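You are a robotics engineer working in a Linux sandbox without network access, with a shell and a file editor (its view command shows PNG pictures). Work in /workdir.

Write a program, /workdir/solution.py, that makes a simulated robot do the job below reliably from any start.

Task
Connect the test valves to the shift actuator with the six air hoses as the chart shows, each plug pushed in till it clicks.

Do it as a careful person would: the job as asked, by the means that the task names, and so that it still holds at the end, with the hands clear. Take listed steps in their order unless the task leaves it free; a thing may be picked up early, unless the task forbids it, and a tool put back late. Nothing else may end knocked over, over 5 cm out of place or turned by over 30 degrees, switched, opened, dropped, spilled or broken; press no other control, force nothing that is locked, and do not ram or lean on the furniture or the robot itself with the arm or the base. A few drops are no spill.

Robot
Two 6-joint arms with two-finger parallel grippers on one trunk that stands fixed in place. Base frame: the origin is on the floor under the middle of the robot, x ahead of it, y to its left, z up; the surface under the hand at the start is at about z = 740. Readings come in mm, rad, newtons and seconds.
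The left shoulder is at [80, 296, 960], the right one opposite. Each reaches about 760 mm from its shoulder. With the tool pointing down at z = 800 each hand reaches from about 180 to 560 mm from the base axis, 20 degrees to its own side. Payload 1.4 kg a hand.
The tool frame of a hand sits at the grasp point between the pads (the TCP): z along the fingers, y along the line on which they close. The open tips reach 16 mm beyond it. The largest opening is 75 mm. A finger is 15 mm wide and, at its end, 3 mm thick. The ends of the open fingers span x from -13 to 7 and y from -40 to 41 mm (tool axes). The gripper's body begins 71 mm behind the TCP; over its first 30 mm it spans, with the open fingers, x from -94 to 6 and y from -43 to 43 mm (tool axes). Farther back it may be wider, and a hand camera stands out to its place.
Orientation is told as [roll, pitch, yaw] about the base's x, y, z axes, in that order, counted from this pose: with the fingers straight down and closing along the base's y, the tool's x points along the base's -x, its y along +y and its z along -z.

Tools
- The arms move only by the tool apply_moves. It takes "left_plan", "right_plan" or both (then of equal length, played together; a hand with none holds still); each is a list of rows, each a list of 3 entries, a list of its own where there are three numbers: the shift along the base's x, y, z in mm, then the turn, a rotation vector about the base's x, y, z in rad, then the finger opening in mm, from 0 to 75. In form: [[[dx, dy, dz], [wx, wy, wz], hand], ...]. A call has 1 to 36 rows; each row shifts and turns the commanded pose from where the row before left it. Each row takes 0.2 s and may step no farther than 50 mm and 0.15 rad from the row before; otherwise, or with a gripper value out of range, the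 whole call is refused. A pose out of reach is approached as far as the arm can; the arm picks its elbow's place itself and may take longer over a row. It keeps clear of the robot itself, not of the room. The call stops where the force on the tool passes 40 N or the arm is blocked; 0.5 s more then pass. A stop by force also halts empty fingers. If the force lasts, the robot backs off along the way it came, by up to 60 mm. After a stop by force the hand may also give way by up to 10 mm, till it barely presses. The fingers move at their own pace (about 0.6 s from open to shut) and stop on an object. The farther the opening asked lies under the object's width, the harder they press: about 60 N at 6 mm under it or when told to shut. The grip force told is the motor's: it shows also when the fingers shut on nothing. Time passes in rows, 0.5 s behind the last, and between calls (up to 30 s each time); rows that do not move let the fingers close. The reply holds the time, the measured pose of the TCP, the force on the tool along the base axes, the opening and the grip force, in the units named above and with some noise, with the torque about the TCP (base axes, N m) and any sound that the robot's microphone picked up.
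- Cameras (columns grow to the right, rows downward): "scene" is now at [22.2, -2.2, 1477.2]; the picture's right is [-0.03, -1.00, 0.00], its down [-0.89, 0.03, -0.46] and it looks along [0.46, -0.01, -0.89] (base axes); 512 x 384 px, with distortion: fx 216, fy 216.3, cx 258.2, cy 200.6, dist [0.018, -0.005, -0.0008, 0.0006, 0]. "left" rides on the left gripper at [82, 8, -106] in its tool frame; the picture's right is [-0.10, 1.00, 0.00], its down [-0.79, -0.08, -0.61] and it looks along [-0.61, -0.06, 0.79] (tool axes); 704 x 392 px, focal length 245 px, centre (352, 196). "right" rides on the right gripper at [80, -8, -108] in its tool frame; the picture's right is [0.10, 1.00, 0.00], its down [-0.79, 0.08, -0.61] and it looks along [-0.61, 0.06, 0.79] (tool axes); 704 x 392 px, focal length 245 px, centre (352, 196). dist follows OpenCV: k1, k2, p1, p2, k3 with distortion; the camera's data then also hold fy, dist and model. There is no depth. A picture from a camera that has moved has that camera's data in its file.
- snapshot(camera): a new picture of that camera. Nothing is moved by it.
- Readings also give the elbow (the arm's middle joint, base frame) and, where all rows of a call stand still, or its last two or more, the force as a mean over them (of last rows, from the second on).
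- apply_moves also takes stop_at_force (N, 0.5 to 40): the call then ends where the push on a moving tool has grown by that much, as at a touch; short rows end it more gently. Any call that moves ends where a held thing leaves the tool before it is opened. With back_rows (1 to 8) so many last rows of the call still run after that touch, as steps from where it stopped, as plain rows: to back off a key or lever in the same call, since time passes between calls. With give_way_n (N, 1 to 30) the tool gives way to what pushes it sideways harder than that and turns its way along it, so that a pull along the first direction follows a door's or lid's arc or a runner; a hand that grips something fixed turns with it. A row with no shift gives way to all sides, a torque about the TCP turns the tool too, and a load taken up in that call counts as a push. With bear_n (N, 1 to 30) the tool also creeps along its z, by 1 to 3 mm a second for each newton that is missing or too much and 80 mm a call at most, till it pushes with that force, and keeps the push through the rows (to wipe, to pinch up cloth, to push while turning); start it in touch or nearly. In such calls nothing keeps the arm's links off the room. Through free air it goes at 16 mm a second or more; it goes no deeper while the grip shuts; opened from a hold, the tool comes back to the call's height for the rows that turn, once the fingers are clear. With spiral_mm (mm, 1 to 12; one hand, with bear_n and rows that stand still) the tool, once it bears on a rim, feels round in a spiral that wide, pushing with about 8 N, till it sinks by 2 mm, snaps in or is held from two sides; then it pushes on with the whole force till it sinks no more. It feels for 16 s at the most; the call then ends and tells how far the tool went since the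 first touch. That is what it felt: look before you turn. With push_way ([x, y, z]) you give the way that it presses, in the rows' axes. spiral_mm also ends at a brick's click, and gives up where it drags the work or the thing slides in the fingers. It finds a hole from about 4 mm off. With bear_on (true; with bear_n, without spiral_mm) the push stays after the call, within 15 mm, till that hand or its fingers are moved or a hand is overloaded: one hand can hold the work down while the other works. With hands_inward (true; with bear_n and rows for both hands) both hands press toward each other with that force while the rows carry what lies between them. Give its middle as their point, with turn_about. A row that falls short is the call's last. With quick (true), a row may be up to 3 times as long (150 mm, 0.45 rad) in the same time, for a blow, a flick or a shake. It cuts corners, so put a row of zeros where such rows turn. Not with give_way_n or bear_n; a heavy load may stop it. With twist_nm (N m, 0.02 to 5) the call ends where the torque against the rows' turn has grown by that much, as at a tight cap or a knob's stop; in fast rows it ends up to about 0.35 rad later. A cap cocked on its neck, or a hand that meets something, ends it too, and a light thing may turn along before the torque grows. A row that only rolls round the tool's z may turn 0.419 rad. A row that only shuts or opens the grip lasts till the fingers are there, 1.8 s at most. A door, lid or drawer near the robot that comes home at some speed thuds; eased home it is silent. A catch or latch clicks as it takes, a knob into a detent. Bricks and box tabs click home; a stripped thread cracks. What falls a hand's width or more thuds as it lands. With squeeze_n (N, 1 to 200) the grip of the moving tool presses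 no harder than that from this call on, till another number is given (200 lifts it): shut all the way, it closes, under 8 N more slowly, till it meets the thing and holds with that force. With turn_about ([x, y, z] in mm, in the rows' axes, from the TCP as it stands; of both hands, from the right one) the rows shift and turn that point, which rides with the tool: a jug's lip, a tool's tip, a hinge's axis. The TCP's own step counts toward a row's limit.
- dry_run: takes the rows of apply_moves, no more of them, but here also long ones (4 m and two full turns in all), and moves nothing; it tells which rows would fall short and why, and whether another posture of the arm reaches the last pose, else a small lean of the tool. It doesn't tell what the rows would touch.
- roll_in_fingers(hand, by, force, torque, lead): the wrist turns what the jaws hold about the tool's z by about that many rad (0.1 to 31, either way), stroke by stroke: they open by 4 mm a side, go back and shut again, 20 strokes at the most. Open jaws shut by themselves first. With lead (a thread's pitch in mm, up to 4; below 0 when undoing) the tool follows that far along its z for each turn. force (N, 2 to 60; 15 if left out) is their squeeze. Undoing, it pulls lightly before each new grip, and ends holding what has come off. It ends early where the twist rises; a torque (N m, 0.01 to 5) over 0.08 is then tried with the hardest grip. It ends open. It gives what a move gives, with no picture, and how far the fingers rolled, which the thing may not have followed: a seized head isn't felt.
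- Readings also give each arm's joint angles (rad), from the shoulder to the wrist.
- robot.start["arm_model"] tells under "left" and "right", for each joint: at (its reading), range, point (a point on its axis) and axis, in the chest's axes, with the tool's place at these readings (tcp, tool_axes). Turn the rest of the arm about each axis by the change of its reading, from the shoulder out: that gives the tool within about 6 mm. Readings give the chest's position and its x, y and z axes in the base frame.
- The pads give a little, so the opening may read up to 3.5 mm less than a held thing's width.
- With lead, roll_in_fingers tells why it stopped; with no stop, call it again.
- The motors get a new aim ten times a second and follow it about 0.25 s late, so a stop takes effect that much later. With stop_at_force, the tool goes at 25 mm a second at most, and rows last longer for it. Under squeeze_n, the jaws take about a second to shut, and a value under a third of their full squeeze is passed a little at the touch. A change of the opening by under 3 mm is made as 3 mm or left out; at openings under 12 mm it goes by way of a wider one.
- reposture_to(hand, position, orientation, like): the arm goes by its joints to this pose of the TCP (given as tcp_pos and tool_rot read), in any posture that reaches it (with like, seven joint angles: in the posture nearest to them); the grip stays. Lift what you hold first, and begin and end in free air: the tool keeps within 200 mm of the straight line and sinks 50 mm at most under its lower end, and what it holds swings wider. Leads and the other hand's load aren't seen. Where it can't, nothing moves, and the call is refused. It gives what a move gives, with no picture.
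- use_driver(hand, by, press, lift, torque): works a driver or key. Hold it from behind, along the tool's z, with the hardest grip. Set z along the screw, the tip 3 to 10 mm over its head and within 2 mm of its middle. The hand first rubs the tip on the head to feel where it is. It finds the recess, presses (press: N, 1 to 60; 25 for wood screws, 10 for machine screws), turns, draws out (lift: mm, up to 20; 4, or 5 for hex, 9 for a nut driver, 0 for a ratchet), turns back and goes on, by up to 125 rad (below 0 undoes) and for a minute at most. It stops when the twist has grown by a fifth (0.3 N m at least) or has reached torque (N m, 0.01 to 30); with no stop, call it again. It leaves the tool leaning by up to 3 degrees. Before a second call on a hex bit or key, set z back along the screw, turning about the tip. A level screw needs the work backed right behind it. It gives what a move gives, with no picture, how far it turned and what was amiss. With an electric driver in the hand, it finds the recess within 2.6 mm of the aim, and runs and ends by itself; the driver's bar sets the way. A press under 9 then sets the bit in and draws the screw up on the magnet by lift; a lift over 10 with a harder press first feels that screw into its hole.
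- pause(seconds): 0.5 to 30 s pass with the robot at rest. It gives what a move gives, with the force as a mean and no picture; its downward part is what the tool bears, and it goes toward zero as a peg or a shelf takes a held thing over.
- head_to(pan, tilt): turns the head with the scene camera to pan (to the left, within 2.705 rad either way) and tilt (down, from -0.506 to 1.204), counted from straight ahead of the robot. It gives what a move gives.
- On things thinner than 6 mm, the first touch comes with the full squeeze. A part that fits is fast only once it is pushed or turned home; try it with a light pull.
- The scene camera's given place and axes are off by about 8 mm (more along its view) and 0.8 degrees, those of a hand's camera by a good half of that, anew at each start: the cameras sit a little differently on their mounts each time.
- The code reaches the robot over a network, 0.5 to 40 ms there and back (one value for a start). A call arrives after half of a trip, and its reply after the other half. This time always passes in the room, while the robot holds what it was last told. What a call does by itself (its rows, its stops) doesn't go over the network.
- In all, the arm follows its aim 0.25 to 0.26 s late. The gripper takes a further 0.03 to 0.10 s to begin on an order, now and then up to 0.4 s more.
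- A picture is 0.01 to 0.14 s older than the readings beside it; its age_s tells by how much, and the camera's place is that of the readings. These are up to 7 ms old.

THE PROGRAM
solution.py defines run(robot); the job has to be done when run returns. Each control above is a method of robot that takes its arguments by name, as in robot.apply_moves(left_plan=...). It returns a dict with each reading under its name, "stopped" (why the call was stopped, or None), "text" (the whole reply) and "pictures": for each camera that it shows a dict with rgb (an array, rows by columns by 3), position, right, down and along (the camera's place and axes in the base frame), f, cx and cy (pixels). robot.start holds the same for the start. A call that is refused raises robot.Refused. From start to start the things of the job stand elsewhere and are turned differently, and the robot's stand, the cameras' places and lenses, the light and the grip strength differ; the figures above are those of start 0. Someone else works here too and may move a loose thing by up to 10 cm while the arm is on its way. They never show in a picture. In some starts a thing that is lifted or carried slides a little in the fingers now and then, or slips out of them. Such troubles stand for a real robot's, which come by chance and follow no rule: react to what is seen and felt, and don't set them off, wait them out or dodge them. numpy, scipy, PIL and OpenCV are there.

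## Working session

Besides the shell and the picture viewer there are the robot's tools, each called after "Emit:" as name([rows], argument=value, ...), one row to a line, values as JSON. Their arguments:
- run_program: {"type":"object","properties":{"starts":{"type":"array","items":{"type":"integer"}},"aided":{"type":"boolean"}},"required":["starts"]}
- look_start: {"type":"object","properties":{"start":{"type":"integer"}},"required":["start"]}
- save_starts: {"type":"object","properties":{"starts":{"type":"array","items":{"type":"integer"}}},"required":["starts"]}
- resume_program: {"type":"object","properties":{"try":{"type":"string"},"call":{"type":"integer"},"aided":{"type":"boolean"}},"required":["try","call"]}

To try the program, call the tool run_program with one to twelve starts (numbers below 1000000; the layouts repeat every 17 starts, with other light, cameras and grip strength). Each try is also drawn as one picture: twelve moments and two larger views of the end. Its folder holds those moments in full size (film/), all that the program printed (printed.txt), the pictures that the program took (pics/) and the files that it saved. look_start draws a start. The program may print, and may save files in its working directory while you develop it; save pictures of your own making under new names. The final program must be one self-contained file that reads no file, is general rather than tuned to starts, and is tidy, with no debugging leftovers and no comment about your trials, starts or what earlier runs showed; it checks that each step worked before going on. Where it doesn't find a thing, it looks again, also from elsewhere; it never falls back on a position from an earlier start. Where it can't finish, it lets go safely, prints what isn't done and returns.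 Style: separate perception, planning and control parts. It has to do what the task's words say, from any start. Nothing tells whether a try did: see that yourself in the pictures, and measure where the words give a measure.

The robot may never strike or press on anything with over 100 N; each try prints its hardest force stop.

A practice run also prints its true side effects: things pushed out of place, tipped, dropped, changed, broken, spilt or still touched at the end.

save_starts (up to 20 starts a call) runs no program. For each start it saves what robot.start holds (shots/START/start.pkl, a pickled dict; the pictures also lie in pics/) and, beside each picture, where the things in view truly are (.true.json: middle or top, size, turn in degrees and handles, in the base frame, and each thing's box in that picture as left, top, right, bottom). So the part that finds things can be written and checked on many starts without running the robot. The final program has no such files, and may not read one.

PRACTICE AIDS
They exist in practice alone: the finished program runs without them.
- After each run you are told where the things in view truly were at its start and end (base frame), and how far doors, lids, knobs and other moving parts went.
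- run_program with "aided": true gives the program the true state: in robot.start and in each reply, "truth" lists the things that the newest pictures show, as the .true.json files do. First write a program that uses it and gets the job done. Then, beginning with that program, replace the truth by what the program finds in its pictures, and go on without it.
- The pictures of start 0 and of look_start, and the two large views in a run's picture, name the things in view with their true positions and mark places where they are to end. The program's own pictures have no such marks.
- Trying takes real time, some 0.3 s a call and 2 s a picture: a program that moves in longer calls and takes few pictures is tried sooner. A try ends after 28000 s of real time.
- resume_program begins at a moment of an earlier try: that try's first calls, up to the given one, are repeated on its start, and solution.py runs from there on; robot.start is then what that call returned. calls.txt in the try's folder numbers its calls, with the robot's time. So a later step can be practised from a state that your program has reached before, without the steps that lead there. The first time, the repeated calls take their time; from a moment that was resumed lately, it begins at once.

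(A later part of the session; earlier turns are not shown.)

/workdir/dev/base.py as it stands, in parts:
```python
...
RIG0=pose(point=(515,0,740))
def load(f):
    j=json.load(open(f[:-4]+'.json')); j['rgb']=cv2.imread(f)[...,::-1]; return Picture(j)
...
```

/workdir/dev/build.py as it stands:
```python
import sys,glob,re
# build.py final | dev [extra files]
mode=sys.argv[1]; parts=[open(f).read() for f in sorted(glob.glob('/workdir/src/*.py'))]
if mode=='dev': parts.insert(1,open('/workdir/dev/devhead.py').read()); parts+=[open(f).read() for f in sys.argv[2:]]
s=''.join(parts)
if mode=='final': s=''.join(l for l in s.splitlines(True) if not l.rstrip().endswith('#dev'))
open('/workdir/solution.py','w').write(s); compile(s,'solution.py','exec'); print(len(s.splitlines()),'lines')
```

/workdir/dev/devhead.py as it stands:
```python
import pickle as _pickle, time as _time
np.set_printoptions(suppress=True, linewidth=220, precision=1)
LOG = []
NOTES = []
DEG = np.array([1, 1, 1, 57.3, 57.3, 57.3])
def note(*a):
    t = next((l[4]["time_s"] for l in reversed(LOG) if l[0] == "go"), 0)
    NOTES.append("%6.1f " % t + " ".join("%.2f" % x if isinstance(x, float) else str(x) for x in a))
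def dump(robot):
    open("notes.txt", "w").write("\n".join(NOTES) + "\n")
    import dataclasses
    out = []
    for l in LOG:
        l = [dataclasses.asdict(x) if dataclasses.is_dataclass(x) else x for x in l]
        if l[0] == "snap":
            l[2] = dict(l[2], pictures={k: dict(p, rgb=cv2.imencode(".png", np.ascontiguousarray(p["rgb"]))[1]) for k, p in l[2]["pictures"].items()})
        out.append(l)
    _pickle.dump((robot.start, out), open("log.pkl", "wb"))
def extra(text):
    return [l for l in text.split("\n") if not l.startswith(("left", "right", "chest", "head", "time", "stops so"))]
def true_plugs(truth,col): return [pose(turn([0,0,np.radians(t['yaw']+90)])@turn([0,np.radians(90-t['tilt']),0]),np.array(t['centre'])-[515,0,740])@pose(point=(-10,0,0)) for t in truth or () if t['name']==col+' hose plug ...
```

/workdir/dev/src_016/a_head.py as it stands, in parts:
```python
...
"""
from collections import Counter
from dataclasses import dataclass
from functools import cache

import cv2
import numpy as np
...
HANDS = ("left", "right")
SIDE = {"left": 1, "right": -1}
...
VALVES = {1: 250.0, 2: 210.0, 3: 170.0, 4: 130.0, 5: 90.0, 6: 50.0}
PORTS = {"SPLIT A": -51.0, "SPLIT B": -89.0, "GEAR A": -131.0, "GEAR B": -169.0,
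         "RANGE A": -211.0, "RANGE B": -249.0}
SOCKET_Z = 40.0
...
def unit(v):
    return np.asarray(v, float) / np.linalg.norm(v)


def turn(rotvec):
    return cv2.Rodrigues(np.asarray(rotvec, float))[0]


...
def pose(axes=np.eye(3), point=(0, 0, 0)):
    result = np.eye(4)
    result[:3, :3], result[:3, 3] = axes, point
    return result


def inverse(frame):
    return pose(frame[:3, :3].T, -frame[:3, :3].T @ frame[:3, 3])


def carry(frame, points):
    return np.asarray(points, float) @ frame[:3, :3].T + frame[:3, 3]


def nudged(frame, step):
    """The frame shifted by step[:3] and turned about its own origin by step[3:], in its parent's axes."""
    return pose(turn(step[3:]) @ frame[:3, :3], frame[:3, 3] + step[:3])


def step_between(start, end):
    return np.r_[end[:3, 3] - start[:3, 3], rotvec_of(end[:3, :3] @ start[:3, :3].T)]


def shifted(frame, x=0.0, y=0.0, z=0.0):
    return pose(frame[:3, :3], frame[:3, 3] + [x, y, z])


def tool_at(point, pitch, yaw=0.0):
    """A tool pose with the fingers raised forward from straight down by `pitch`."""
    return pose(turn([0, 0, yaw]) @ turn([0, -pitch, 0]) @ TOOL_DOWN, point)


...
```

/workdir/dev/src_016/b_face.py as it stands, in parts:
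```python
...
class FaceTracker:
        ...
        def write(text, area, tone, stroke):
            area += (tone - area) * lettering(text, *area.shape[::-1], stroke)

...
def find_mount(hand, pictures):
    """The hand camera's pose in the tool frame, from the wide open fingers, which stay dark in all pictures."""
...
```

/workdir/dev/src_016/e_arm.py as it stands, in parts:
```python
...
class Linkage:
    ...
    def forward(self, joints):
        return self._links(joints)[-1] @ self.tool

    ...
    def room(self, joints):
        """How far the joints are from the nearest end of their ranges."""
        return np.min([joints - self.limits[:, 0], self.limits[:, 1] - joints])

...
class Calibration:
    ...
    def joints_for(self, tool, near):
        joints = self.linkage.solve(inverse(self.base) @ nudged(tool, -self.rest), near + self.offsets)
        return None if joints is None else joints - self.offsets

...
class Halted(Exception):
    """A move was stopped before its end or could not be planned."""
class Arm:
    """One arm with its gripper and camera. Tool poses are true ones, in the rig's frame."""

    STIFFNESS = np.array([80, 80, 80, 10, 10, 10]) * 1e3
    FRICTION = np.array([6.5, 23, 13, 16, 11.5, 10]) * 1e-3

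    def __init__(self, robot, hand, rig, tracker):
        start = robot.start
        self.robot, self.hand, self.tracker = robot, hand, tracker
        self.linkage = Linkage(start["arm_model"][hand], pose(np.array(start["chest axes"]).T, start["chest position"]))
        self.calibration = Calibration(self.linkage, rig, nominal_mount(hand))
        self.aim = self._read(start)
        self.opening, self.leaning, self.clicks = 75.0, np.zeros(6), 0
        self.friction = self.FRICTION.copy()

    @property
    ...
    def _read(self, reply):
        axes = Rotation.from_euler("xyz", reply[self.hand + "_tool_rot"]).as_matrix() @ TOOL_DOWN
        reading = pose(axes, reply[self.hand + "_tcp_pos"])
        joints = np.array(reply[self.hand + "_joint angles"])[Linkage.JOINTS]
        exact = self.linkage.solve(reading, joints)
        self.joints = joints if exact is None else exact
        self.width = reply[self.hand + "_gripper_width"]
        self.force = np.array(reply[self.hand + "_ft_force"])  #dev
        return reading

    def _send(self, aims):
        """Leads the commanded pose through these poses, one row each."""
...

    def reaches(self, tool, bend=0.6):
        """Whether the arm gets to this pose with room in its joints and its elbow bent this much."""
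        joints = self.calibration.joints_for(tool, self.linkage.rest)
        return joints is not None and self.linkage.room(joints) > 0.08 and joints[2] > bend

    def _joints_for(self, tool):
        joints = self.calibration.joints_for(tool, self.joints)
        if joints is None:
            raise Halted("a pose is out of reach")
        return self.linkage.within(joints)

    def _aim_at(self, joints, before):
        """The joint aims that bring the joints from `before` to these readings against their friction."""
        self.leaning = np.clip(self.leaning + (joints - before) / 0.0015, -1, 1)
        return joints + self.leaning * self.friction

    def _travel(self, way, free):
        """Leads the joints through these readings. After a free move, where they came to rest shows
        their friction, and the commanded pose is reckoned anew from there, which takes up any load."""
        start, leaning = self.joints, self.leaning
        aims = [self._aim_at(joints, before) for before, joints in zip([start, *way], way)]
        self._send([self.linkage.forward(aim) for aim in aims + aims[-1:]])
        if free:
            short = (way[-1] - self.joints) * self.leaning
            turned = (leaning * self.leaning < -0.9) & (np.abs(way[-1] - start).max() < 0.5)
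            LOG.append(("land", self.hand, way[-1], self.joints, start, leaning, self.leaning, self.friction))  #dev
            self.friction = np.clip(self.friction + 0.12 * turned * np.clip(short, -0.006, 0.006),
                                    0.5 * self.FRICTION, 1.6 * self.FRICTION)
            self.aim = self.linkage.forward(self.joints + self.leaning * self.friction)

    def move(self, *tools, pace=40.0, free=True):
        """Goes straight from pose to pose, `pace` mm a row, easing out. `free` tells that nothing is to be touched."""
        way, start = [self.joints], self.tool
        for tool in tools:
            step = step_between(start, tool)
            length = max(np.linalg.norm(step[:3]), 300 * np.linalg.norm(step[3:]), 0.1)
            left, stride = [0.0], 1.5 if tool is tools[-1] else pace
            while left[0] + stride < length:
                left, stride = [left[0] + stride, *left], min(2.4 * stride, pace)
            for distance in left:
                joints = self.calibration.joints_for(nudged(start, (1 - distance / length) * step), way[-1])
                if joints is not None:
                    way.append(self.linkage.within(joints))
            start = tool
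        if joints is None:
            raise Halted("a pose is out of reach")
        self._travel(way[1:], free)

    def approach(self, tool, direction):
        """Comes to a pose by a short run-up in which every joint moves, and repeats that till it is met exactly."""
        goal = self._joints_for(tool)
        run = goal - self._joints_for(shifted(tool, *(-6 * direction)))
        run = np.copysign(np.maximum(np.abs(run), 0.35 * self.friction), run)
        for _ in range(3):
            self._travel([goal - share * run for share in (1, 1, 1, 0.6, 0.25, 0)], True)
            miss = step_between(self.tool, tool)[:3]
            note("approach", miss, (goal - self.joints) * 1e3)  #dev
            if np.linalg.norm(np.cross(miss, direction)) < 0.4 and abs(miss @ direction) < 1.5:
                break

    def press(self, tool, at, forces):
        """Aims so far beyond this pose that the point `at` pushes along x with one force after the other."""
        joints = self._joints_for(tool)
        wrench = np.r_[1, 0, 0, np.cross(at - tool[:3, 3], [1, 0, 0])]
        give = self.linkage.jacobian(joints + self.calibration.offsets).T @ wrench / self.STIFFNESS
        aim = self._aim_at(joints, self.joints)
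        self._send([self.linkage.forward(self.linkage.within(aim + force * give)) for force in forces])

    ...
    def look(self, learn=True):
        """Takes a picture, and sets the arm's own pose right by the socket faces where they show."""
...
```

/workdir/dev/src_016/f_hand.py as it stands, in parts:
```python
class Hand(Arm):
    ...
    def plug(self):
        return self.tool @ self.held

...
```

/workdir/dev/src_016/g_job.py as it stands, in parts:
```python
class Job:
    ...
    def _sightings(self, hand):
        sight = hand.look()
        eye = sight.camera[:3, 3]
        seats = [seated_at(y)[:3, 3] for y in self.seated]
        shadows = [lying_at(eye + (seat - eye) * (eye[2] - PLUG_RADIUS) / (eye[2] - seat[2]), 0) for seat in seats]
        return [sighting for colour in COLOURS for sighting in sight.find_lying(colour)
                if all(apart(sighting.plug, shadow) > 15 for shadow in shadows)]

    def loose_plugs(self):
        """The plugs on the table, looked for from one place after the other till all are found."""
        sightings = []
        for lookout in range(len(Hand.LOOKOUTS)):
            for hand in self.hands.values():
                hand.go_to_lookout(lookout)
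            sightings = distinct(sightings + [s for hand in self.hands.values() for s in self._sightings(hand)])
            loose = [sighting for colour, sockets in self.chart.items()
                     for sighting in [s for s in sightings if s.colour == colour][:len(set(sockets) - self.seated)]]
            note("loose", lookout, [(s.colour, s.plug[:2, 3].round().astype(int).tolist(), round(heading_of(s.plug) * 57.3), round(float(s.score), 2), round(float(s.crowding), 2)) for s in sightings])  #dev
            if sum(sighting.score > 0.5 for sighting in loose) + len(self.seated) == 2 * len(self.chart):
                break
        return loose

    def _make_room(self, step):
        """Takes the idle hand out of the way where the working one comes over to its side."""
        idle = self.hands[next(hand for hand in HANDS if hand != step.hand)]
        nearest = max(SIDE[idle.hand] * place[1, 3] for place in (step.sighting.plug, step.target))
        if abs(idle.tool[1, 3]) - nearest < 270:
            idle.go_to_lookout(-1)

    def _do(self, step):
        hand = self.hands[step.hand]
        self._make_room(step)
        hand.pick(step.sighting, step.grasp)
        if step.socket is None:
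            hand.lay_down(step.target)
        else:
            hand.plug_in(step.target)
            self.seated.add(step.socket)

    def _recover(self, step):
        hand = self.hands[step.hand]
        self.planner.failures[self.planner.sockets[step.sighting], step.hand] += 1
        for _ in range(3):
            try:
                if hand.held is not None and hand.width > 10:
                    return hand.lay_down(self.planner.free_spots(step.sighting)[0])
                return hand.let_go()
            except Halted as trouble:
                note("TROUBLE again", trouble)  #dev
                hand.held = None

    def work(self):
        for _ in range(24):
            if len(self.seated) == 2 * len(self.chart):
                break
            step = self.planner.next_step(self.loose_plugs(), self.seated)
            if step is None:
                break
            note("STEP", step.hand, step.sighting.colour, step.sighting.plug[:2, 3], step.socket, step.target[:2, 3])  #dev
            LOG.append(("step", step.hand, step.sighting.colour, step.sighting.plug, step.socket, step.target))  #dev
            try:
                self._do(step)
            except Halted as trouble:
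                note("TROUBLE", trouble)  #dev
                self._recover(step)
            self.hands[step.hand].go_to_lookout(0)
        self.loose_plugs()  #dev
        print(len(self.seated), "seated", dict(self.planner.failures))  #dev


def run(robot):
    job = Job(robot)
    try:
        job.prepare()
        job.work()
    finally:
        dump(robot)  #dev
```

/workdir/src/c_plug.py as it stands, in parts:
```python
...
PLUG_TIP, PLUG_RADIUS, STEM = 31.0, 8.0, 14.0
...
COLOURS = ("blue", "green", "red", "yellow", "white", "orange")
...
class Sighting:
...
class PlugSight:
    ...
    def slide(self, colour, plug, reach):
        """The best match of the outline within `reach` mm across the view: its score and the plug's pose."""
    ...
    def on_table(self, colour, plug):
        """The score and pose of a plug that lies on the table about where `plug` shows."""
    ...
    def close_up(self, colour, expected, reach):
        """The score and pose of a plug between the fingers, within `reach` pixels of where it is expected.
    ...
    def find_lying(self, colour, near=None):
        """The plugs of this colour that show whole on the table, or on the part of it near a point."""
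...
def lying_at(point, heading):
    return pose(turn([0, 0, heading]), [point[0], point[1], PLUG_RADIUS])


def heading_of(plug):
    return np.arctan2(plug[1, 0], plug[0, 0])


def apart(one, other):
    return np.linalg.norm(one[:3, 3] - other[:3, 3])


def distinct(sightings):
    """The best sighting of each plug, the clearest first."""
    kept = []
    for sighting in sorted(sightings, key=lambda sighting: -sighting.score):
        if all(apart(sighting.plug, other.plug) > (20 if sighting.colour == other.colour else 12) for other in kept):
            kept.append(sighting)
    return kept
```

View /workdir/v/m.png

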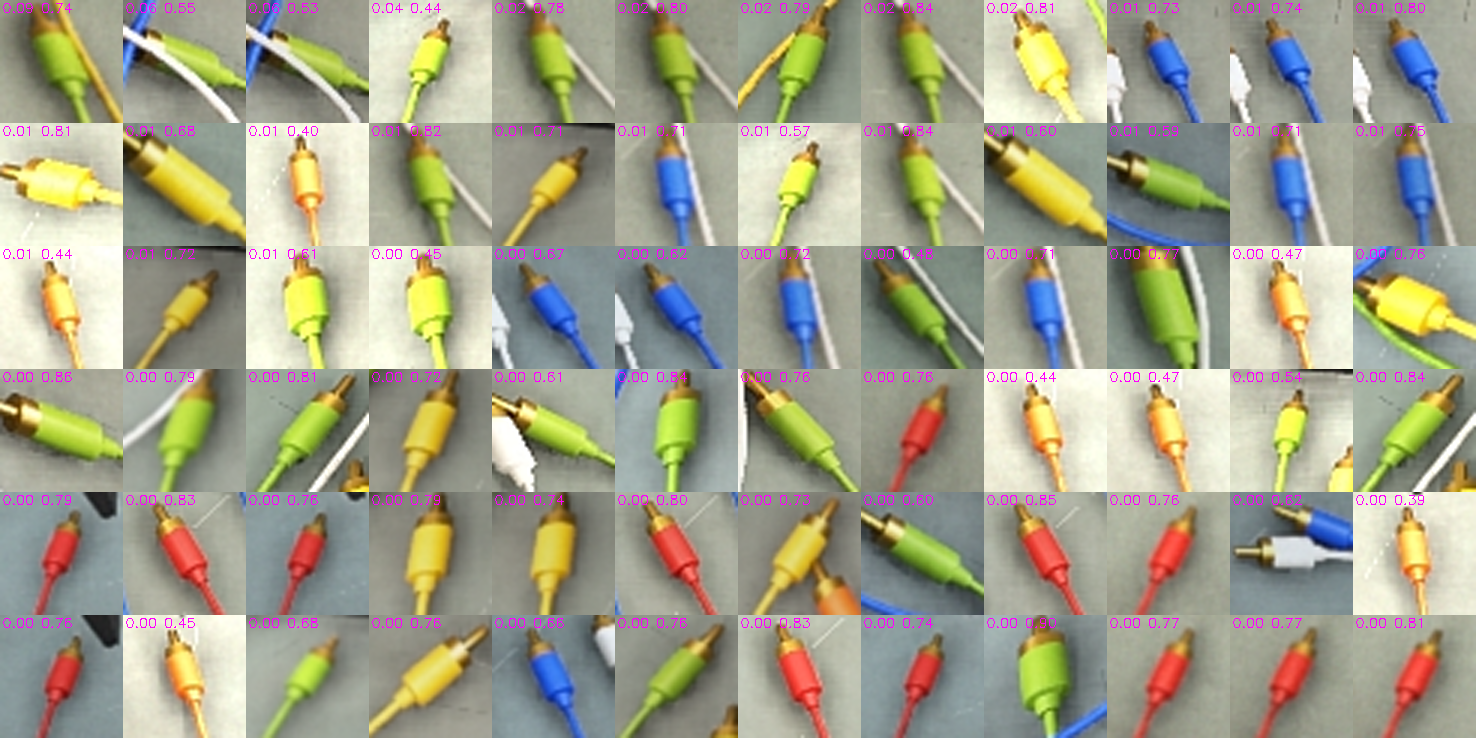

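```bash
cd /workdir && cat > src/d_plan.py <<'E'


# ======================================================================================
# Planning
# ======================================================================================

HOSE_LENGTH = 455.0
SEATED_X = STEM - PLUG_TIP
BACK_X = -200.0


def seated_at(socket, roll=0.0):
    return pose(turn([roll, 0, 0]), [SEATED_X, socket, SOCKET_Z])


class Grasp(NamedTuple):
    """How the fingers take a plug: raised by `pitch`, and turned from its axis by `skew`, which closing takes out."""
    pitch: float
    skew: float = 0.0
    backward: bool = False

    def tool(self, plug, back=0.0):
        """The tool pose on the plug, or `back` mm before it."""
        grip = tool_at((-2 - 13 * np.tan(self.pitch), 0, 13), self.pitch) @ pose(point=(0, 0, -back))
        return plug @ pose(turn([0, 0, self.skew + np.pi * self.backward])) @ grip

    def closed(self):
        return self._replace(skew=0.0)


PUSHING_GRASPS = [Grasp(pitch, skew) for pitch, skew in (
    (0.55, 0), (0.3, 0), (0.55, 0.25), (0.55, -0.25), (0.3, 0.25), (0.3, -0.25), (0.3, 0.5), (0.3, -0.5))]
TURNING_GRASPS = [Grasp(0.0), Grasp(0.0, backward=True)]


class Place(NamedTuple):
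    """Where a plug is, seen from above. A hose is a pair of places, its valve end first."""
    x: float
    y: float
    heading: float = 0.0
    seated: bool = False


@cache
def course(hose):
    """Points on the table along which a hose lies."""
    share = np.linspace(0, 1, 48)[:, None]
    weights = np.hstack([(1 - share) ** 3, 3 * share * (1 - share) ** 2, 3 * share ** 2 * (1 - share), share ** 3])
    ends = np.array([end[:2] for end in hose])
    tails = -np.array([(np.cos(end.heading), np.sin(end.heading)) for end in hose])
    for bulge in range(30, 400, 15):
        points = weights @ (ends[[0, 0, 1, 1]] + tails[[0, 0, 1, 1]] * [[19], [bulge], [bulge], [19]])
        if np.linalg.norm(np.diff(points, axis=0), axis=1).sum() > HOSE_LENGTH:
            break
    return points.astype(np.float32)


@cache
def depth_in(hose, place):
    """How far a place lies inside the hose's bow; below zero it is so far from the hose on the outside."""
    inside = cv2.pointPolygonTest(course(hose), place[:2], False) > 0
    return float(np.linalg.norm(course(hose) - place[:2], axis=1).min()) * (1 if inside else -1)


def ramp(value, low, high):
    return min(max((value - low) / (high - low), 0.0), 1.0)


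@cache
def burden(upper, lower):
    """What a hose that lies on another one does to it: how it covers each of its plugs, and how it is dragged along."""
    covers = tuple(0.0 if end.seated else ramp(abs(depth_in(upper, end)), 40, 15) for end in lower)
    if all(end.seated for end in upper):
        return covers, 0.0
    crossing = np.linalg.norm(course(upper)[:, None] - course(lower), axis=-1).min() < 8
    return covers, 0.6 * crossing + sum(ramp(depth_in(lower, end), -30, -10) for end in upper if not end.seated)


class Layout(NamedTuple):
    """All hoses, and the pairs (upper, lower) of those that lie on each other."""
    hoses: tuple
    layers: frozenset

    def layered(self, pairs):
        return frozenset((upper, lower) for upper, lower in pairs
                         if burden(self.hoses[upper], self.hoses[lower]) != ((0, 0), 0))

    def after(self, number, end, place):
        """The trouble that moving one end of a hose to this place makes, and the layout that follows."""
        start, mate, side = self.hoses[number][end], self.hoses[number][1 - end], 1 - 2 * end
        travel = ramp(abs(place.y - start.y) + abs(place.x - start.x), 0, 300)
        trouble = 0.0
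        for upper, lower in self.layers:
            if lower == number:
                covers, drag = burden(self.hoses[upper], self.hoses[number])
                trouble += 4 * covers[end] + 1.5 * drag * travel
        if not mate.seated:
            span = math.dist(place[:2], mate[:2])
            trouble += 6 * ramp(side * (place.y - mate.y), 40, 0) + 0.8 * ramp(span, 100, 400)
            if span > 0.85 * HOSE_LENGTH:
                mate = Place(-170, place.y - side * 345, -side * 1.5)
        hose = (place, mate)[::side]
        others = [other for other in range(len(self.hoses)) if other != number]
        loose = [plug for other in others for plug in self.hoses[other] if not plug.seated]
        if not place.seated:
            trouble += sum(3 * ramp(math.dist(place[:2], plug[:2]), 65, 30) for plug in loose)
        elif mate.seated:
            trouble += sum(4 * ramp(depth_in(hose, plug), -40, -15) for plug in loose)
        result = Layout(self.hoses[:number] + (hose,) + self.hoses[number + 1:], self.layers)
        pairs = self.layers | {(number, other) for other in others if (other, number) not in self.layers}
        return trouble, result._replace(layers=result.layered(
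            (upper, lower) for upper, lower in pairs if not all(plug.seated for plug in result.hoses[lower])))


def places_at_back(mate, end):
    """Places behind the bows of the fitted hoses where a plug stays put although its hose is springy."""
    side = 1 - 2 * end
    return [Place(BACK_X, mate.y + side * offset, side * 0.9) for offset in (85, 140, 200)]


@dataclass
class Step:
    """One plug is taken up and brought to `target`: into its socket or to a better place on the table."""
    sighting: Sighting
    socket: float
    hand: str
    grasp: Grasp
    target: np.ndarray
    inserts: bool


class Planner:
    """Finds an order in which no fitted hose comes to cover or fence in a loose plug,
    with as few plugs as possible laid aside first."""

    BEAM = 100

    def __init__(self, chart, arms):
        self.chart, self.arms = chart, arms
        self.failures, self.relaid, self.order = Counter(), Counter(), []

    def record(self, step, worked):
        self.order.append(step.sighting.colour)
        self.failures[step.socket, step.hand] += not worked
        self.relaid[step.socket] += not step.inserts

    def _takes(self, hand, grasp, plug):
        return all(self.arms[hand].reaches(grasp.tool(plug, back)) for back in (0, 50))

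    def _hands(self, socket, y):
        return sorted(HANDS, key=lambda hand: -SIDE[hand] * y + 200 * self.failures[socket, hand])

    @cache
    def _seat(self, hand, socket, pitch):
        """The pose in which this hand seats a plug, leaning over as little as its reach needs, or None."""
        seats = (seated_at(socket, -SIDE[hand] * roll) for roll in (0.0, 0.15, 0.3))
        return next((seat for seat in seats if self.arms[hand].reaches(Grasp(pitch).tool(seat), 0.95)), None)

    def _insertion(self, sighting, socket):
        for hand in self._hands(socket, socket):
            for grasp in PUSHING_GRASPS:
                seat = self._seat(hand, socket, grasp.pitch)
                if seat is not None and self._takes(hand, grasp, sighting.plug):
                    return Step(sighting, socket, hand, grasp, seat, True)
        return None

    def _relaying(self, sighting, socket, place):
        spot = lying_at((place.x - 15, place.y - 15 * place.heading), place.heading)
        for grasp in PUSHING_GRASPS + TURNING_GRASPS:
            for hand in self._hands(socket, sighting.plug[1, 3] + place.y):
                if self._takes(hand, grasp.closed(), spot) and self._takes(hand, grasp, sighting.plug):
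                    return Step(sighting, socket, hand, grasp, spot, False)
        return None

    def _assign(self, loose, seated):
        """The loose plug for each socket. A hose's left plug goes to its valve, so that the hose gets no twist."""
        plugs = {}
        for colour, ends in self.chart.items():
            own = sorted((sighting for sighting in loose if sighting.colour == colour), key=lambda s: -s.plug[1, 3])
            free = [y for y in ends if y not in seated]
            if len(own) == 1:
                free.sort(key=lambda y: abs(y - own[0].plug[1, 3]))
            plugs.update(zip(free, own))
        return plugs

    def _layout(self, plugs, seated):
        places = {y: Place(SEATED_X, y, 0, True) for y in seated}
        places.update({y: Place(*s.plug[:2, 3].round().tolist(), heading_of(s.plug)) for y, s in plugs.items()})
        hoses = tuple(tuple(places.get(y, Place(BACK_X - 100, y)) for y in ends) for ends in self.chart.values())
        times = [max((time for time, moved in enumerate(self.order) if moved == colour), default=-1) for colour in self.chart]
        pairs = [(upper, lower) for upper, late in enumerate(times) for lower, early in enumerate(times) if late > early]
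        return Layout(hoses, Layout(hoses, frozenset()).layered(pairs))

    def _search(self, start, plugs, barred):
        """The first move (hose number, end, place) of the cheapest way to seat all plugs that were seen."""
        ends = [(number, end, y) for number, sockets in enumerate(self.chart.values())
                for end, y in enumerate(sockets) if y in plugs]
        unease = {y: 0.7 * sum(self.failures[y, hand] for hand in HANDS) + 20 * plugs[y].cover for y in plugs}
        beam, best = [(start, (0.0, ()))], (np.inf, (None,))
        while beam:
            reached = {}
            for layout, (cost, moves) in beam:
                open_ends = [(number, end, y) for number, end, y in ends if not layout.hoses[number][end].seated]
                if not open_ends and cost < best[0]:
                    best = cost, moves
                for number, end, y in open_ends:
                    hose = layout.hoses[number]
                    untouched = hose[end] == start.hoses[number][end]
                    for place in [Place(SEATED_X, y, 0, True), *places_at_back(hose[1 - end], end) * untouched]:
                        move = number, end, place
                        if move in barred and (not moves or untouched and place.seated):
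                            continue
                        trouble, result = layout.after(*move)
                        total = cost + trouble + (not place.seated) * (1 + self.relaid[y]) + (not moves) * unease[y]
                        if total < min(best[0], reached.get(result, best)[0]):
                            reached[result] = total, (*moves, move)
            beam = sorted(reached.items(), key=lambda item: item[1][0] + 0.15 * len(item[0].layers))[:self.BEAM]
        note("plan", float(best[0]), " ".join(f"{list(self.chart)[n][0].upper()}{'lr'[e]}{'' if p.seated else '~%d' % p.y}" for n, e, p in filter(None, best[1])))  #dev
        return (*best[1], None)[0]

    def next_step(self, loose, seated):
        plugs = self._assign(loose, seated)
        layout, barred = self._layout(plugs, seated), set()
        while move := self._search(layout, plugs, barred):
            number, end, place = move
            socket = list(self.chart.values())[number][end]
            step = self._insertion(plugs[socket], socket) if place.seated else self._relaying(plugs[socket], socket, place)
            if step:
                return step
            barred.add(move)
        return None
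E
python - <<'E'
p='/workdir/src/a_head.py'; s=open(p).read()
s=s.replace("from collections import Counter\n","import math\nfrom collections import Counter\n").replace("from functools import cache\n","from functools import cache\nfrom typing import NamedTuple\n")
open(p,'w').write(s)
p='/workdir/src/e_arm.py'; s=open(p).read()
s=s.replace('''    FRICTION = np.array([6.5, 23, 13, 16, 11.5, 10]) * 1e-3
''','''    FRICTION = np.array([7, 21, 14, 16, 10.5, 8.5]) * 1e-3
''').replace('''        self.friction = self.FRICTION.copy()
''','')
a=s.index("    def reaches("); b=s.index("    def _joints_for(")
s=s[:a]+'''    def reaches(self, tool, bend=0.6):
        """Whether the arm gets to this pose with room in its joints, its elbow bent this much,
        and the hand and its camera clear of the robot's body."""
        point, camera = carry(inverse(self.calibration.base) @ tool, [(0, 0, 0), self.calibration.mount[:3, 3]])
        if point[0] < 240 or camera[0] < 200 and camera[2] < 877:
            return False
        joints = self.calibration.joints_for(tool, self.linkage.rest)
        return joints is not None and self.linkage.room(joints) > 0.08 and joints[2] > bend

'''+s[b:]
a=s.index("    def _aim_at("); b=s.index("    def move(")
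s=s[:a]+'''    def _aim_at(self, joints, before):
        """The joint aims that bring the joints from `before` to these readings against their friction."""
        self.leaning = np.clip(self.leaning + (joints - before) / 0.0015, -1, 1)
        return joints + self.leaning * self.FRICTION

    def _travel(self, way, free):
        """Leads the joints through these readings. After a free move, the commanded pose is reckoned anew
        from where they came to rest, which takes up any load."""
        way = np.array([self.joints, *way])
        aims = [self._aim_at(joints, before) for before, joints in zip(way, way[1:])]
        self._send([self.linkage.forward(aim) for aim in aims + aims[-1:]])
        if free:
            lag = aims[-1] - self.joints
            steady = (self.leaning * np.diff(way[-6:], axis=0) > 0).all(0)
            LOG.append(("land", self.hand, way[-1], self.joints, way[0], steady, self.leaning, lag))  #dev
            lag = np.clip(lag + 0.6 * steady * (self.leaning * self.FRICTION - lag), -1.2 * self.FRICTION, 1.2 * self.FRICTION)
            self.leaning = np.clip(lag / self.FRICTION, -1, 1)
            self.aim = self.linkage.forward(self.joints + lag)

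'''+s[b:]
a=s.index("    def approach("); b=s.index("    def press(")
s=s[:a]+'''    def approach(self, tool, direction):
        """Comes to a pose by a short run-up in which every joint moves, so that its friction is known."""
        goal = self._joints_for(tool)
        run = goal - self._joints_for(shifted(tool, *(-6 * direction)))
        run = np.copysign(np.maximum(np.abs(run), 0.5 * self.FRICTION), run)
        self._travel([goal - share * run for share in (1, 1, 0.7, 0.45, 0.25, 0.1, 0)], True)
        note("approach", step_between(self.tool, tool)[:3], (goal - self.joints) * 1e3)  #dev

'''+s[b:]
s=s.replace('''        self.force = np.array(reply[self.hand + "_ft_force"])  #dev
''','''        self.force = np.array(reply[self.hand + "_ft_force"])
''')
open(p,'w').write(s)
E
cat > dev/plan_sim.py <<'E'
# the planner's first plan and an ideal replay on true layouts
exec(open('/workdir/dev/base.py').read())
class R: pass
CH={c:(VALVES[i+1],PORTS[p]) for i,(c,p) in enumerate(zip(COLOURS,("SPLIT A","GEAR A","SPLIT B","RANGE A","RANGE B","GEAR B")))}
for k in map(int,sys.argv[1:]):
    r=R(); r.start=pickle.load(open(f'shots/{k}/start.pkl','rb')); T=[]
    for f in glob.glob(f'shots/{k}/pics/*.true.json'):
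        j=json.load(open(f)); T+=j if isinstance(j,list) else next(v for v in j.values() if isinstance(v,list))
    loose=distinct([Sighting(c,lying_at(p[:3,3],heading_of(p))) for c in COLOURS for p in true_plugs(T,c)])
    loose+=[Sighting('orange',lying_at((-100,y),0)) for y in(-300,-380)][:2-sum(s.colour=='orange' for s in loose)]
    arms={h:Arm(r,h,RIG0,None) for h in HANDS}; P=Planner(CH,arms); t0=time.time()
    s=P.next_step(loose,set()); print(k,len(loose),f'{time.time()-t0:.1f}s',NOTES[-1][12:])
E
python dev/plan_sim.py $(seq 0 16)
```

```text
0 12 1.1s 6.27 Bl Yr Wl Yl~-126 Gr Br~165 Wr~5 Gl Br Yl Wr Rr Rl Ol Or
1 12 1.0s 7.50 Yr Gr Wr~38 Wl Bl Br~165 Yl~-71 Gl Wr Br Yl Rr Rl Ol Or
2 12 1.1s 5.13 Rr~270 Bl Wl Yr Yl~-126 Gr Gl~-46 Wr Br Gl Yl Rr Rl Ol Or
3 12 1.1s 7.04 Gr Br Yr Bl~34 Wl~187 Wr~102 Gl Yl Wr Wl Bl Rr Rl Ol Or
4 12 1.1s 19.02 Yr~-231 Yr Gr Gl~9 Br Bl~89 Rl~355 Rr~270 Ol~-295 Or~-380 Wl~179 Wr Wl Bl Yl Gl Rr Rl Ol Or
5 12 1.0s 4.10 Yr Wl Bl Wr~5 Gr Br~165 Gl Br Yl Wr Rr Rl Ol Or
6 12 1.0s 6.23 Bl Yr Yl~-126 Gr Gl~-46 Br~165 Wr Wl Gl Br Yl Rr Rl Ol Or
7 12 1.2s 5.19 Yr Wl Yl~-126 Gr Gl~-46 Wr Bl Br Gl Yl Ol Or Rr Rl
8 12 1.2s 5.53 Yr Yl~-126 Gr Gl~-46 Wr Wl Br Bl Gl Yl Rr Rl Ol Or
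9 12 1.1s 4.77 Bl Yr Yl~-126 Gr Gl~-46 Wl Wr Rr Br Gl Rl Yl Ol Or
10 12 1.0s 8.57 Yr Yl~-126 Bl Gr Gl~-46 Wl Wr Br~165 Gl Yl Ol Or Br Rr Rl
11 12 1.2s 4.45 Yr Gr Gl~9 Wl Bl Yl~-71 Wr Br Gl Yl Rr Rl Ol Or
12 12 1.2s 6.56 Yr Gr Gl~-46 Wl Bl Wr~-110 Br Gl Yl Wr Rr Rl Ol Or
13 12 1.1s 4.65 Yr Gr Gl~-46 Wl Bl Yl~-126 Wr Br Gl Yl Rr Rl Ol Or
14 12 1.0s 4.26 Bl Yr Yl~-126 Gr Gl~-46 Wl Wr Br Gl Yl Rr Rl Ol Or
15 11 1.1s 6.03 Bl Br~165 Wl Ol~-215 Yr Yl~-126 Gr Gl~-46 Wr Gl Yl Br Ol Or Rl
16 12 1.2s 4.32 Yr Yl~-126 Bl Gr Gl~-46 Wl Wr Br Gl Yl Rr Rl Ol Or
```

```bash
cd /workdir && cat > src/f_hand.py <<'E'


class Hand(Arm):
    """An arm that handles plugs. `held` is the pose of the plug in its fingers, in the tool frame."""

    OPEN = 25.0
    LOOKOUTS = (((-210, 270, 265), 0.15), ((-130, 160, 225), 0.05), ((-170, 450, 245), 0.1))
    TRIES = ((0, 0), (0, 0), (0, 1.0), (0, -1.0), (1.1, 0.3), (-1.1, 0.3), (0, 2.0), (0.9, -1.4), (-0.9, -1.4))

    def __init__(self, robot, hand, rig, tracker):
        super().__init__(robot, hand, rig, tracker)
        self.colour, self.held, self.gripped = None, None, None

    @property
    def plug(self):
        return self.tool @ self.held

    def go_to_lookout(self, number):
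        point, pitch = self.LOOKOUTS[number]
        lookout = tool_at(np.multiply(point, (1, SIDE[self.hand], 1)), pitch)
        if apart(self.tool, lookout) > 25:
            self.move(lookout, pace=48)

    def calibrate(self):
        """Looks at the socket faces from several sides to learn where the hand truly is."""
        side, pictures = SIDE[self.hand], []
        for point, pitch, yaw in (((-115, 190, 190), 0.15, 0), ((-65, 250, 130), 0.6, -0.3), ((-65, 120, 120), 0.6, 0.1)):
            self.move(tool_at(np.multiply(point, (1, side, 1)), pitch, yaw * side))
            pictures.append(self.look().picture)
        mount = find_mount(self.hand, pictures)
        if mount is not None:
            self.calibration.rough_mount = mount
        self.look()

    def _find_again(self, sighting, grasp):
        """The plug as seen from close above it."""
        self.move(shifted(grasp._replace(pitch=min(grasp.pitch, 0.25)).tool(sighting.plug), z=77), pace=48)
        seen = self.look().find_lying(sighting.colour, sighting.plug[:3, 3])
        nearest = min(seen, key=lambda other: apart(other.plug, sighting.plug), default=None)
        if nearest is None or apart(nearest.plug, sighting.plug) > 25:
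            raise Halted("the plug is no longer where it was")
        note("hover", float(nearest.score), "cover", float(nearest.cover), step_between(sighting.plug, nearest.plug) * DEG, self.error(sighting.colour, nearest.plug))  #dev
        return nearest

    def _descend(self, grip):
        """Takes the open fingers along their own direction down to this tool pose."""
        self.move(grip @ pose(point=(0, 0, -14)), grip, pace=8)
        if self.tool[2, 3] > grip[2, 3] + 1.5:
            self.move(grip, free=False)
        note("down", step_between(np.eye(4), inverse(grip) @ self.tool) * DEG)  #dev
        if self.tool[2, 3] > grip[2, 3] + 4:
            raise Halted("something is in the fingers' way")

    def pick(self, sighting, grasp):
        colour, self.opening = sighting.colour, self.OPEN + 16 * abs(grasp.skew)
        plug = self._find_again(sighting, grasp).plug
        self.move(grasp.tool(plug, 55), grasp.tool(plug, 26), pace=20)
        sight = self.look()
        if grasp.pitch:
            score, seen = sight.close_up(colour, plug, (8, 9))
        else:
            score, seen = sight.on_table(colour, sight.slide(colour, plug, 6)[1])
        note("near", float(score), step_between(plug, seen) * DEG, self.error(colour, seen), "tool", step_between(grasp.tool(seen, 26), self.tool) * DEG)  #dev
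        if score < 0.3:
            raise Halted("the plug is no longer where it was")
        plug = shifted(plug, *step_between(plug, seen)[:3])
        self._descend(grasp.tool(plug))
        self.grip(0)
        note("width", self.width)  #dev
        if not 13 < self.width < 16.5:
            raise Halted("the fingers did not close on the plug alone")
        self.colour = colour
        self.held = self.gripped = self._centred(inverse(self.tool) @ plug)

    @staticmethod
    def _centred(held):
        """The pose that closed fingers give a plug: midway between them and square to their faces."""
        axis = unit(held[:3, 0] * [1, 0, 1])
        across = np.array([0, np.sign(held[1, 1]), 0])
        return pose(np.array([axis, across, np.cross(axis, across)]).T, held[:3, 3] * [1, 0, 1])

    def _watch(self, learn=True):
        """Looks how the plug sits in the fingers and returns where its tip is."""
        sight = self.look(learn)
        score, plug = sight.close_up(self.colour, self.tool @ self.gripped, (6, 12))
        note("held", float(score), "tip", carry(plug, [31, 0, 0]), "axis", plug[1:3, 0] * 57.3, "grip", (inverse(plug) @ self.tool)[:3, 3], self.error(self.colour, plug), "F", self.force, self.width, self.clicks)  #dev
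        if self.width < 13 or score < 0.4:
            raise Halted("the plug has slipped in the fingers")
        self.held = inverse(self.tool) @ plug
        return carry(plug, [PLUG_TIP, 0, 0])

    def _holding(self, plug):
        """The tool pose that gives the held plug this pose, rolled as the fingers have it."""
        axis = self.held[:3, 0]
        across = unit([0, np.sign(self.held[1, 1]), 0] - axis * axis[1] * np.sign(self.held[1, 1]))
        return plug @ inverse(pose(np.array([axis, across, np.cross(axis, across)]).T, self.held[:3, 3]))

    def _carry(self, end):
        """Brings the plug to a pose from above. On a long way it goes high, so that its hose sweeps over nothing."""
        start = self.plug
        step = step_between(start, end)
        height = 60 + 110 * ramp(np.hypot(min(step[0], 0), step[1]), 50, 130)
        way = [nudged(start, share * step) for share in (0, 0.45, 0.9)]
        for plug, z in zip(way, (height, height, min(height, 110))):
            plug[:3, 3] = min(plug[0, 3], -65), plug[1, 3], z
        self.move(*map(self._holding, [*way, end]), pace=28)

    def lay_down(self, spot):
        self._carry(shifted(spot, z=12))
        self.move(self._holding(shifted(spot, z=2)), pace=8, free=False)
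        self.let_go()

    def let_go(self):
        self.grip(self.OPEN + 3)
        self.held = None
        self.move(shifted(self.tool, x=-20 if self.tool[0, 3] > -100 else 0, z=60), pace=25)

    def _enter(self, seat, offset):
        """Leads the tip along the camera's line of sight to the hole, where an error in depth does no harm,
        and pushes lightly. Tells whether the stem has gone in."""
        touching = shifted(seat, -STEM, *offset)
        hole = carry(touching, [PLUG_TIP, 0, 0])
        sight = unit(hole - (self._holding(touching) @ self.calibration.mount)[:3, 3])
        for _ in range(3):
            self.approach(self._holding(shifted(touching, *(-4.5 * sight))), sight)
            miss = np.cross(hole - self._watch(), sight)
            if np.linalg.norm(miss) < 1.3:
                break
        self.move(*(self._holding(shifted(touching, *way)) for way in (sight, 1.5 * sight + [3, 0, 0])), pace=2, free=False)
        note("touch", offset, miss, carry(self.plug, [31, 0, 0]))  #dev
        self.press(self._holding(shifted(seat, -3)), hole, (3, 6, 8, 8))
        return self._watch(False)[0] > 4.5

    def _push_home(self, seat):
        """Pushes harder and harder till the plug clicks, if need be with its tail a little higher or lower."""
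        hole = carry(seat, [PLUG_TIP - STEM, 0, 0])
        for tilt in (0.0, 0.05, -0.05):
            tool = self._holding(shifted(seat, -2) @ pose(turn([0, tilt, 0]), (0, 0, tilt * (PLUG_TIP - STEM))))
            for forces in ((12, 16, 20, 23, 23), (27, 27), (31, 31), (35, 35)):
                self.press(tool, hole, forces)
                note("push", forces[-1], self.force, self.clicks)  #dev
                if self.clicks or self.force[0] < -32:
                    break
            self.press(tool, hole, (15, 6, 0))
            if self._watch(False)[0] > 9 and self.clicks:
                return True
        return False

    def plug_in(self, seat):
        self.clicks = 0
        self._carry(shifted(seat, x=-STEM - 16, z=8))
        self._watch()
        for offset in self.TRIES:
            if self._enter(seat, offset):
                if self._push_home(seat):
                    return self.let_go()
                self.move(self._holding(shifted(seat, x=-STEM - 4)), pace=4, free=False)
        raise Halted("the plug did not go in")

    def error(self, colour, plug):  #dev
        true = true_plugs(self.truth, colour)  #dev
        return step_between(min(true, key=lambda t: apart(t, plug)), plug) * DEG if true else None  #dev
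E
python - <<'E'
p='/workdir/src/g_job.py'; s=open(p).read()
s=s.replace("for colour in COLOURS for sighting in sight.find_lying(colour)\n","for colour, ends in self.chart.items() if not self.seated >= set(ends)\n                for sighting in sight.find_lying(colour)\n")
s=s.replace("round(float(s.crowding), 2)","round(float(s.cover), 2)").replace("sighting.score > 0.5 for","sighting.score > 0.4 for")
a=s.index("    def _do("); b=s.index("def run(")
s=s[:a]+'''    def _do(self, step):
        hand = self.hands[step.hand]
        self._make_room(step)
        hand.pick(step.sighting, step.grasp)
        if step.inserts:
            hand.plug_in(step.target)
            self.seated.add(step.socket)
        else:
            hand.lay_down(step.target)

    def _recover(self, step):
        hand = self.hands[step.hand]
        for _ in range(3):
            try:
                if hand.held is not None and hand.width > 10:
                    return hand.lay_down(step.sighting.plug)
                return hand.let_go()
            except Halted as trouble:
                note("TROUBLE again", trouble)  #dev
                hand.held = None

    def work(self):
        for _ in range(20):
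            if len(self.seated) == 2 * len(self.chart):
                break
            step = self.planner.next_step(self.loose_plugs(), self.seated)
            if step is None:
                break
            note("STEP", step.hand, step.sighting.colour, step.sighting.plug[:2, 3], step.socket if step.inserts else None, step.target[:2, 3], tuple(step.grasp))  #dev
            LOG.append(("step", step.hand, step.sighting.colour, step.sighting.plug, step.socket if step.inserts else None, step.target))  #dev
            try:
                self._do(step)
                self.planner.record(step, True)
            except Halted as trouble:
                note("TROUBLE", trouble)  #dev
                self.planner.record(step, False)
                self._recover(step)
            self.hands[step.hand].go_to_lookout(0)
        self.hands["left"].look(), self.hands["right"].look()  #dev
        print(len(self.seated), "seated", dict(+self.planner.failures))  #dev


'''+s[b:]
open(p,'w').write(s)
E
python dev/build.py dev; sed -i 's/^    arms=/    Planner.BEAM=int(os.environ.get("B",Planner.BEAM))\n    arms=/' dev/plan_sim.py; B=600 python dev/plan_sim.py 0 1 2 3 4 6 10 12
```

```text
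1300 lines
0 12 4.1s 4.36 Bl Yl~-141 Gr Wl Yr Gl~-46 Wr Br Gl Yl Rr Rl Ol Or
1 12 4.6s 5.88 Yr Gr Gl~-46 Wr~38 Wl Bl Yl~-126 Wr Br Gl Yl Rr Rl Ol Or
2 12 4.8s 5.13 Wl Yr Yl~-126 Rr~270 Gr Gl~-46 Wr Bl Br Gl Yl Rr Rl Ol Or
3 12 5.3s 5.65 Yr Bl Gr Wr~41 Wl Br~165 Gl Yl Wr Br Rr Rl Ol Or
4 12 6.5s 16.39 Yr Wr~33 Wl~118 Gr Wl Gl~-46 Rl~355 Rr~270 Ol~-295 Or~-380 Bl Br~110 Gl Yl Wr Br Rr Rl Ol Or
6 12 5.5s 5.02 Yr Yl~-126 Gr Gl~-46 Wr Wl Bl Br Gl Yl Rr Rl Ol Or
10 12 6.1s 6.06 Yr Yl~-126 Gr Gl~-46 Wl Wr Br Rr~270 Bl Gl Yl Rr Rl Ol Or
12 12 5.3s 4.20 Yl~-159 Gr Gl~-46 Wl Wr Bl Br Gl Rr Yr Yl Rl Ol Or
```

Emit:
run_program(starts=[0,5,9], aided=true)

```text
start 0: the program ran to its end; ended at 767 s after 396 calls; force stops 3, the hardest at 40 N; side effects: none; picture: runs/019_start0/film.png
truly, at the start (base frame, mm): blue air hose middle [344.0, 191.0, 743.0]; blue hose plug middle [475.0, 220.0, 748.0], turned -95.0 degrees; blue hose plug middle [468.0, 140.0, 748.0], turned -95.0 degrees; green air hose middle [303.0, -62.0, 744.0]; green hose plug middle [430.0, -28.0, 748.0], turned -95.0 degrees; green hose plug middle [429.0, -108.0, 748.0], turned -92.0 degrees; red air hose middle [388.0, 360.0, 743.0]; red hose plug middle [506.0, 423.0, 748.0], turned -79.0 degrees; red hose plug middle [521.0, 344.0, 748.0], turned -79.0 degrees; yellow air hose middle [332.0, -168.0, 743.0]; yellow hose plug middle [464.0, -149.0, 748.0], turned -99.0 degrees; yellow hose plug middle [451.0, -228.0, 748.0], turned -99.0 degrees; white air hose middle [327.0, 12.0, 744.0]; white hose plug middle [435.0, 89.0, 748.0], turned -71.0 degrees; white hose plug middle [460.0, 12.0, 748.0], turned -77.0 degrees; orange air hose middle [251.0, -400.0, 743.0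]
truly, at the end (base frame, mm): blue air hose middle [350.0, 194.0, 743.0]; blue hose plug middle [485.0, 224.0, 748.0], turned -92.0 degrees; blue hose plug middle [468.0, 140.0, 748.0], turned -95.0 degrees; green air hose middle [383.0, -69.0, 764.0]; green hose plug middle [362.0, -130.0, 748.0], turned -141.0 degrees; green hose plug middle [505.0, -131.0, 780.0], turned -90.0 degrees; red air hose middle [185.0, 350.0, 738.0]; red hose plug middle [309.0, 417.0, 748.0], turned -63.0 degrees; red hose plug middle [306.0, 344.0, 748.0], turned -76.0 degrees; yellow air hose middle [338.0, -275.0, 745.0]; yellow hose plug middle [308.0, -134.0, 748.0], turned -16.0 degrees; yellow hose plug middle [464.0, -188.0, 748.0], turned -37.0 degrees; white air hose middle [422.0, -82.0, 764.0]; white hose plug middle [505.0, 89.0, 780.0], turned -89.0 degrees; white hose plug middle [504.0, -249.0, 780.0], turned -92.0 degrees; orange air hose middle [185.0, -345.0, 738.0]
0 seated {(90.0, 'left'): 2, (-211.0, 'right'): 3, (-249.0, 'left'): 1, (250.0, 'left'): 2, (-131.0, 'right'): 1, (210.0, 'right'): 1, (-249.0, 'right'): 1}

start 5: the program ran to its end; ended at 872 s after 439 calls; force stops 4, the hardest at 50 N; side effects: none; picture: runs/019_start5/film.png
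truly, at the start (base frame, mm): blue air hose middle [285.0, 169.0, 744.0]; blue hose plug middle [411.0, 215.0, 748.0], turned -87.0 degrees; blue hose plug middle [414.0, 137.0, 748.0], turned -91.0 degrees; green air hose middle [321.0, -82.0, 743.0]; green hose plug middle [446.0, -33.0, 748.0], turned -86.0 degrees; green hose plug middle [451.0, -113.0, 748.0], turned -86.0 degrees; red air hose middle [361.0, 373.0, 743.0]; red hose plug middle [494.0, 358.0, 748.0], turned -114.0 degrees; red hose plug middle [461.0, 285.0, 748.0], turned -114.0 degrees; yellow air hose middle [301.0, -200.0, 743.0]; yellow hose plug middle [427.0, -155.0, 748.0], turned -87.0 degrees; yellow hose plug middle [430.0, -235.0, 748.0], turned -87.0 degrees; white air hose middle [287.0, 75.0, 744.0]; white hose plug middle [420.0, 87.0, 748.0], turned -99.0 degrees; white hose plug middle [404.0, 9.0, 748.0], turned -101.0 degrees; orange air hose middle [308.0, -355.0, 743.0]
truly, at the end (base frame, mm): blue air hose middle [405.0, 99.0, 760.0]; blue hose plug middle [501.0, 249.0, 780.0], turned -87.0 degrees; blue hose plug middle [506.0, -51.0, 780.0], turned 86.0 degrees; green air hose middle [399.0, 71.0, 751.0]; green hose plug middle [506.0, 210.0, 780.0], turned -90.0 degrees; green hose plug middle [469.0, -121.0, 748.0], turned -149.0 degrees; red air hose middle [346.0, 290.0, 757.0]; red hose plug middle [297.0, 364.0, 748.0], turned -6.0 degrees; red hose plug middle [280.0, 259.0, 748.0], turned 1.0 degrees; yellow air hose middle [332.0, -238.0, 751.0]; yellow hose plug middle [307.0, -106.0, 748.0], turned -32.0 degrees; yellow hose plug middle [506.0, -211.0, 780.0], turned -90.0 degrees; white air hose middle [341.0, 135.0, 750.0]; white hose plug middle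 [504.0, 90.0, 780.0], turned -90.0 degrees; white hose plug middle [306.0, 11.0, 748.0], turned -154.0 degrees; orange air hose middle [308.0, -355.0, 743.0]
0 seated {(-211.0, 'right'): 3, (90.0, 'left'): 2, (250.0, 'left'): 1, (-131.0, 'right'): 2, (-51.0, 'left'): 1, (90.0, 'right'): 1, (210.0, 'left'): 2, (-169.0, 'right'): 1, (50.0, 'right'): 1, (-131.0, 'left'): 1}

start 9: the program ran to its end; ended at 905 s after 476 calls; force stops 4, the hardest at 42 N; side effects: none; picture: runs/019_start9/film.png
truly, at the start (base frame, mm): blue air hose middle [343.0, 183.0, 743.0]; blue hose plug middle [469.0, 228.0, 748.0], turned -88.0 degrees; blue hose plug middle [472.0, 148.0, 748.0], turned -88.0 degrees; green air hose middle [341.0, -52.0, 743.0]; green hose plug middle [473.0, -30.0, 748.0], turned -98.0 degrees; green hose plug middle [462.0, -109.0, 748.0], turned -98.0 degrees; red air hose middle [266.0, 193.0, 744.0]; red hose plug middle [377.0, 267.0, 748.0], turned -73.0 degrees; red hose plug middle [399.0, 191.0, 748.0], turned -73.0 degrees; yellow air hose middle [256.0, -230.0, 743.0]; yellow hose plug middle [354.0, -140.0, 748.0], turned -65.0 degrees; yellow hose plug middle [389.0, -212.0, 748.0], turned -65.0 degrees; white air hose middle [277.0, 69.0, 743.0]; white hose plug middle [410.0, 82.0, 748.0], turned -102.0 degrees; white hose plug middle [393.0, 3.0, 748.0], turned -102.0 degrees; orange air hose middle [332.0, -340.0, 743.0]
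truly, at the end (base frame, mm): blue air hose middle [394.0, 64.0, 750.0]; blue hose plug middle [486.0, 232.0, 748.0], turned -43.0 degrees; blue hose plug middle [507.0, -51.0, 780.0], turned -90.0 degrees; green air hose middle [322.0, -126.0, 747.0]; green hose plug middle [301.0, -23.0, 748.0], turned -166.0 degrees; green hose plug middle [471.0, -137.0, 748.0], turned 79.0 degrees; red air hose middle [397.0, 40.0, 759.0]; red hose plug middle [505.0, 170.0, 780.0], turned -90.0 degrees; red hose plug middle [507.0, -89.0, 780.0], turned -90.0 degrees; yellow air hose middle [338.0, -248.0, 749.0]; yellow hose plug middle [303.0, -118.0, 748.0], turned -23.0 degrees; yellow hose plug middle [506.0, -211.0, 780.0], turned -90.0 degrees; white air hose middle [418.0, -80.0, 761.0]; white hose plug middle [502.0, 90.0, 779.0], turned -89.0 degrees; white hose plug middle [506.0, -249.0, 780.0], turned -90.0 degrees; orange air hose middle [207.0, -360.0, 747.0]
0 seated {(-211.0, 'right'): 2, (250.0, 'left'): 2, (90.0, 'left'): 1, (-131.0, 'right'): 2, (90.0, 'right'): 1, (-249.0, 'right'): 2, (-89.0, 'right'): 1, (-89.0, 'left'): 1, (-51.0, 'left'): 1, (170.0, 'left'): 2}
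```

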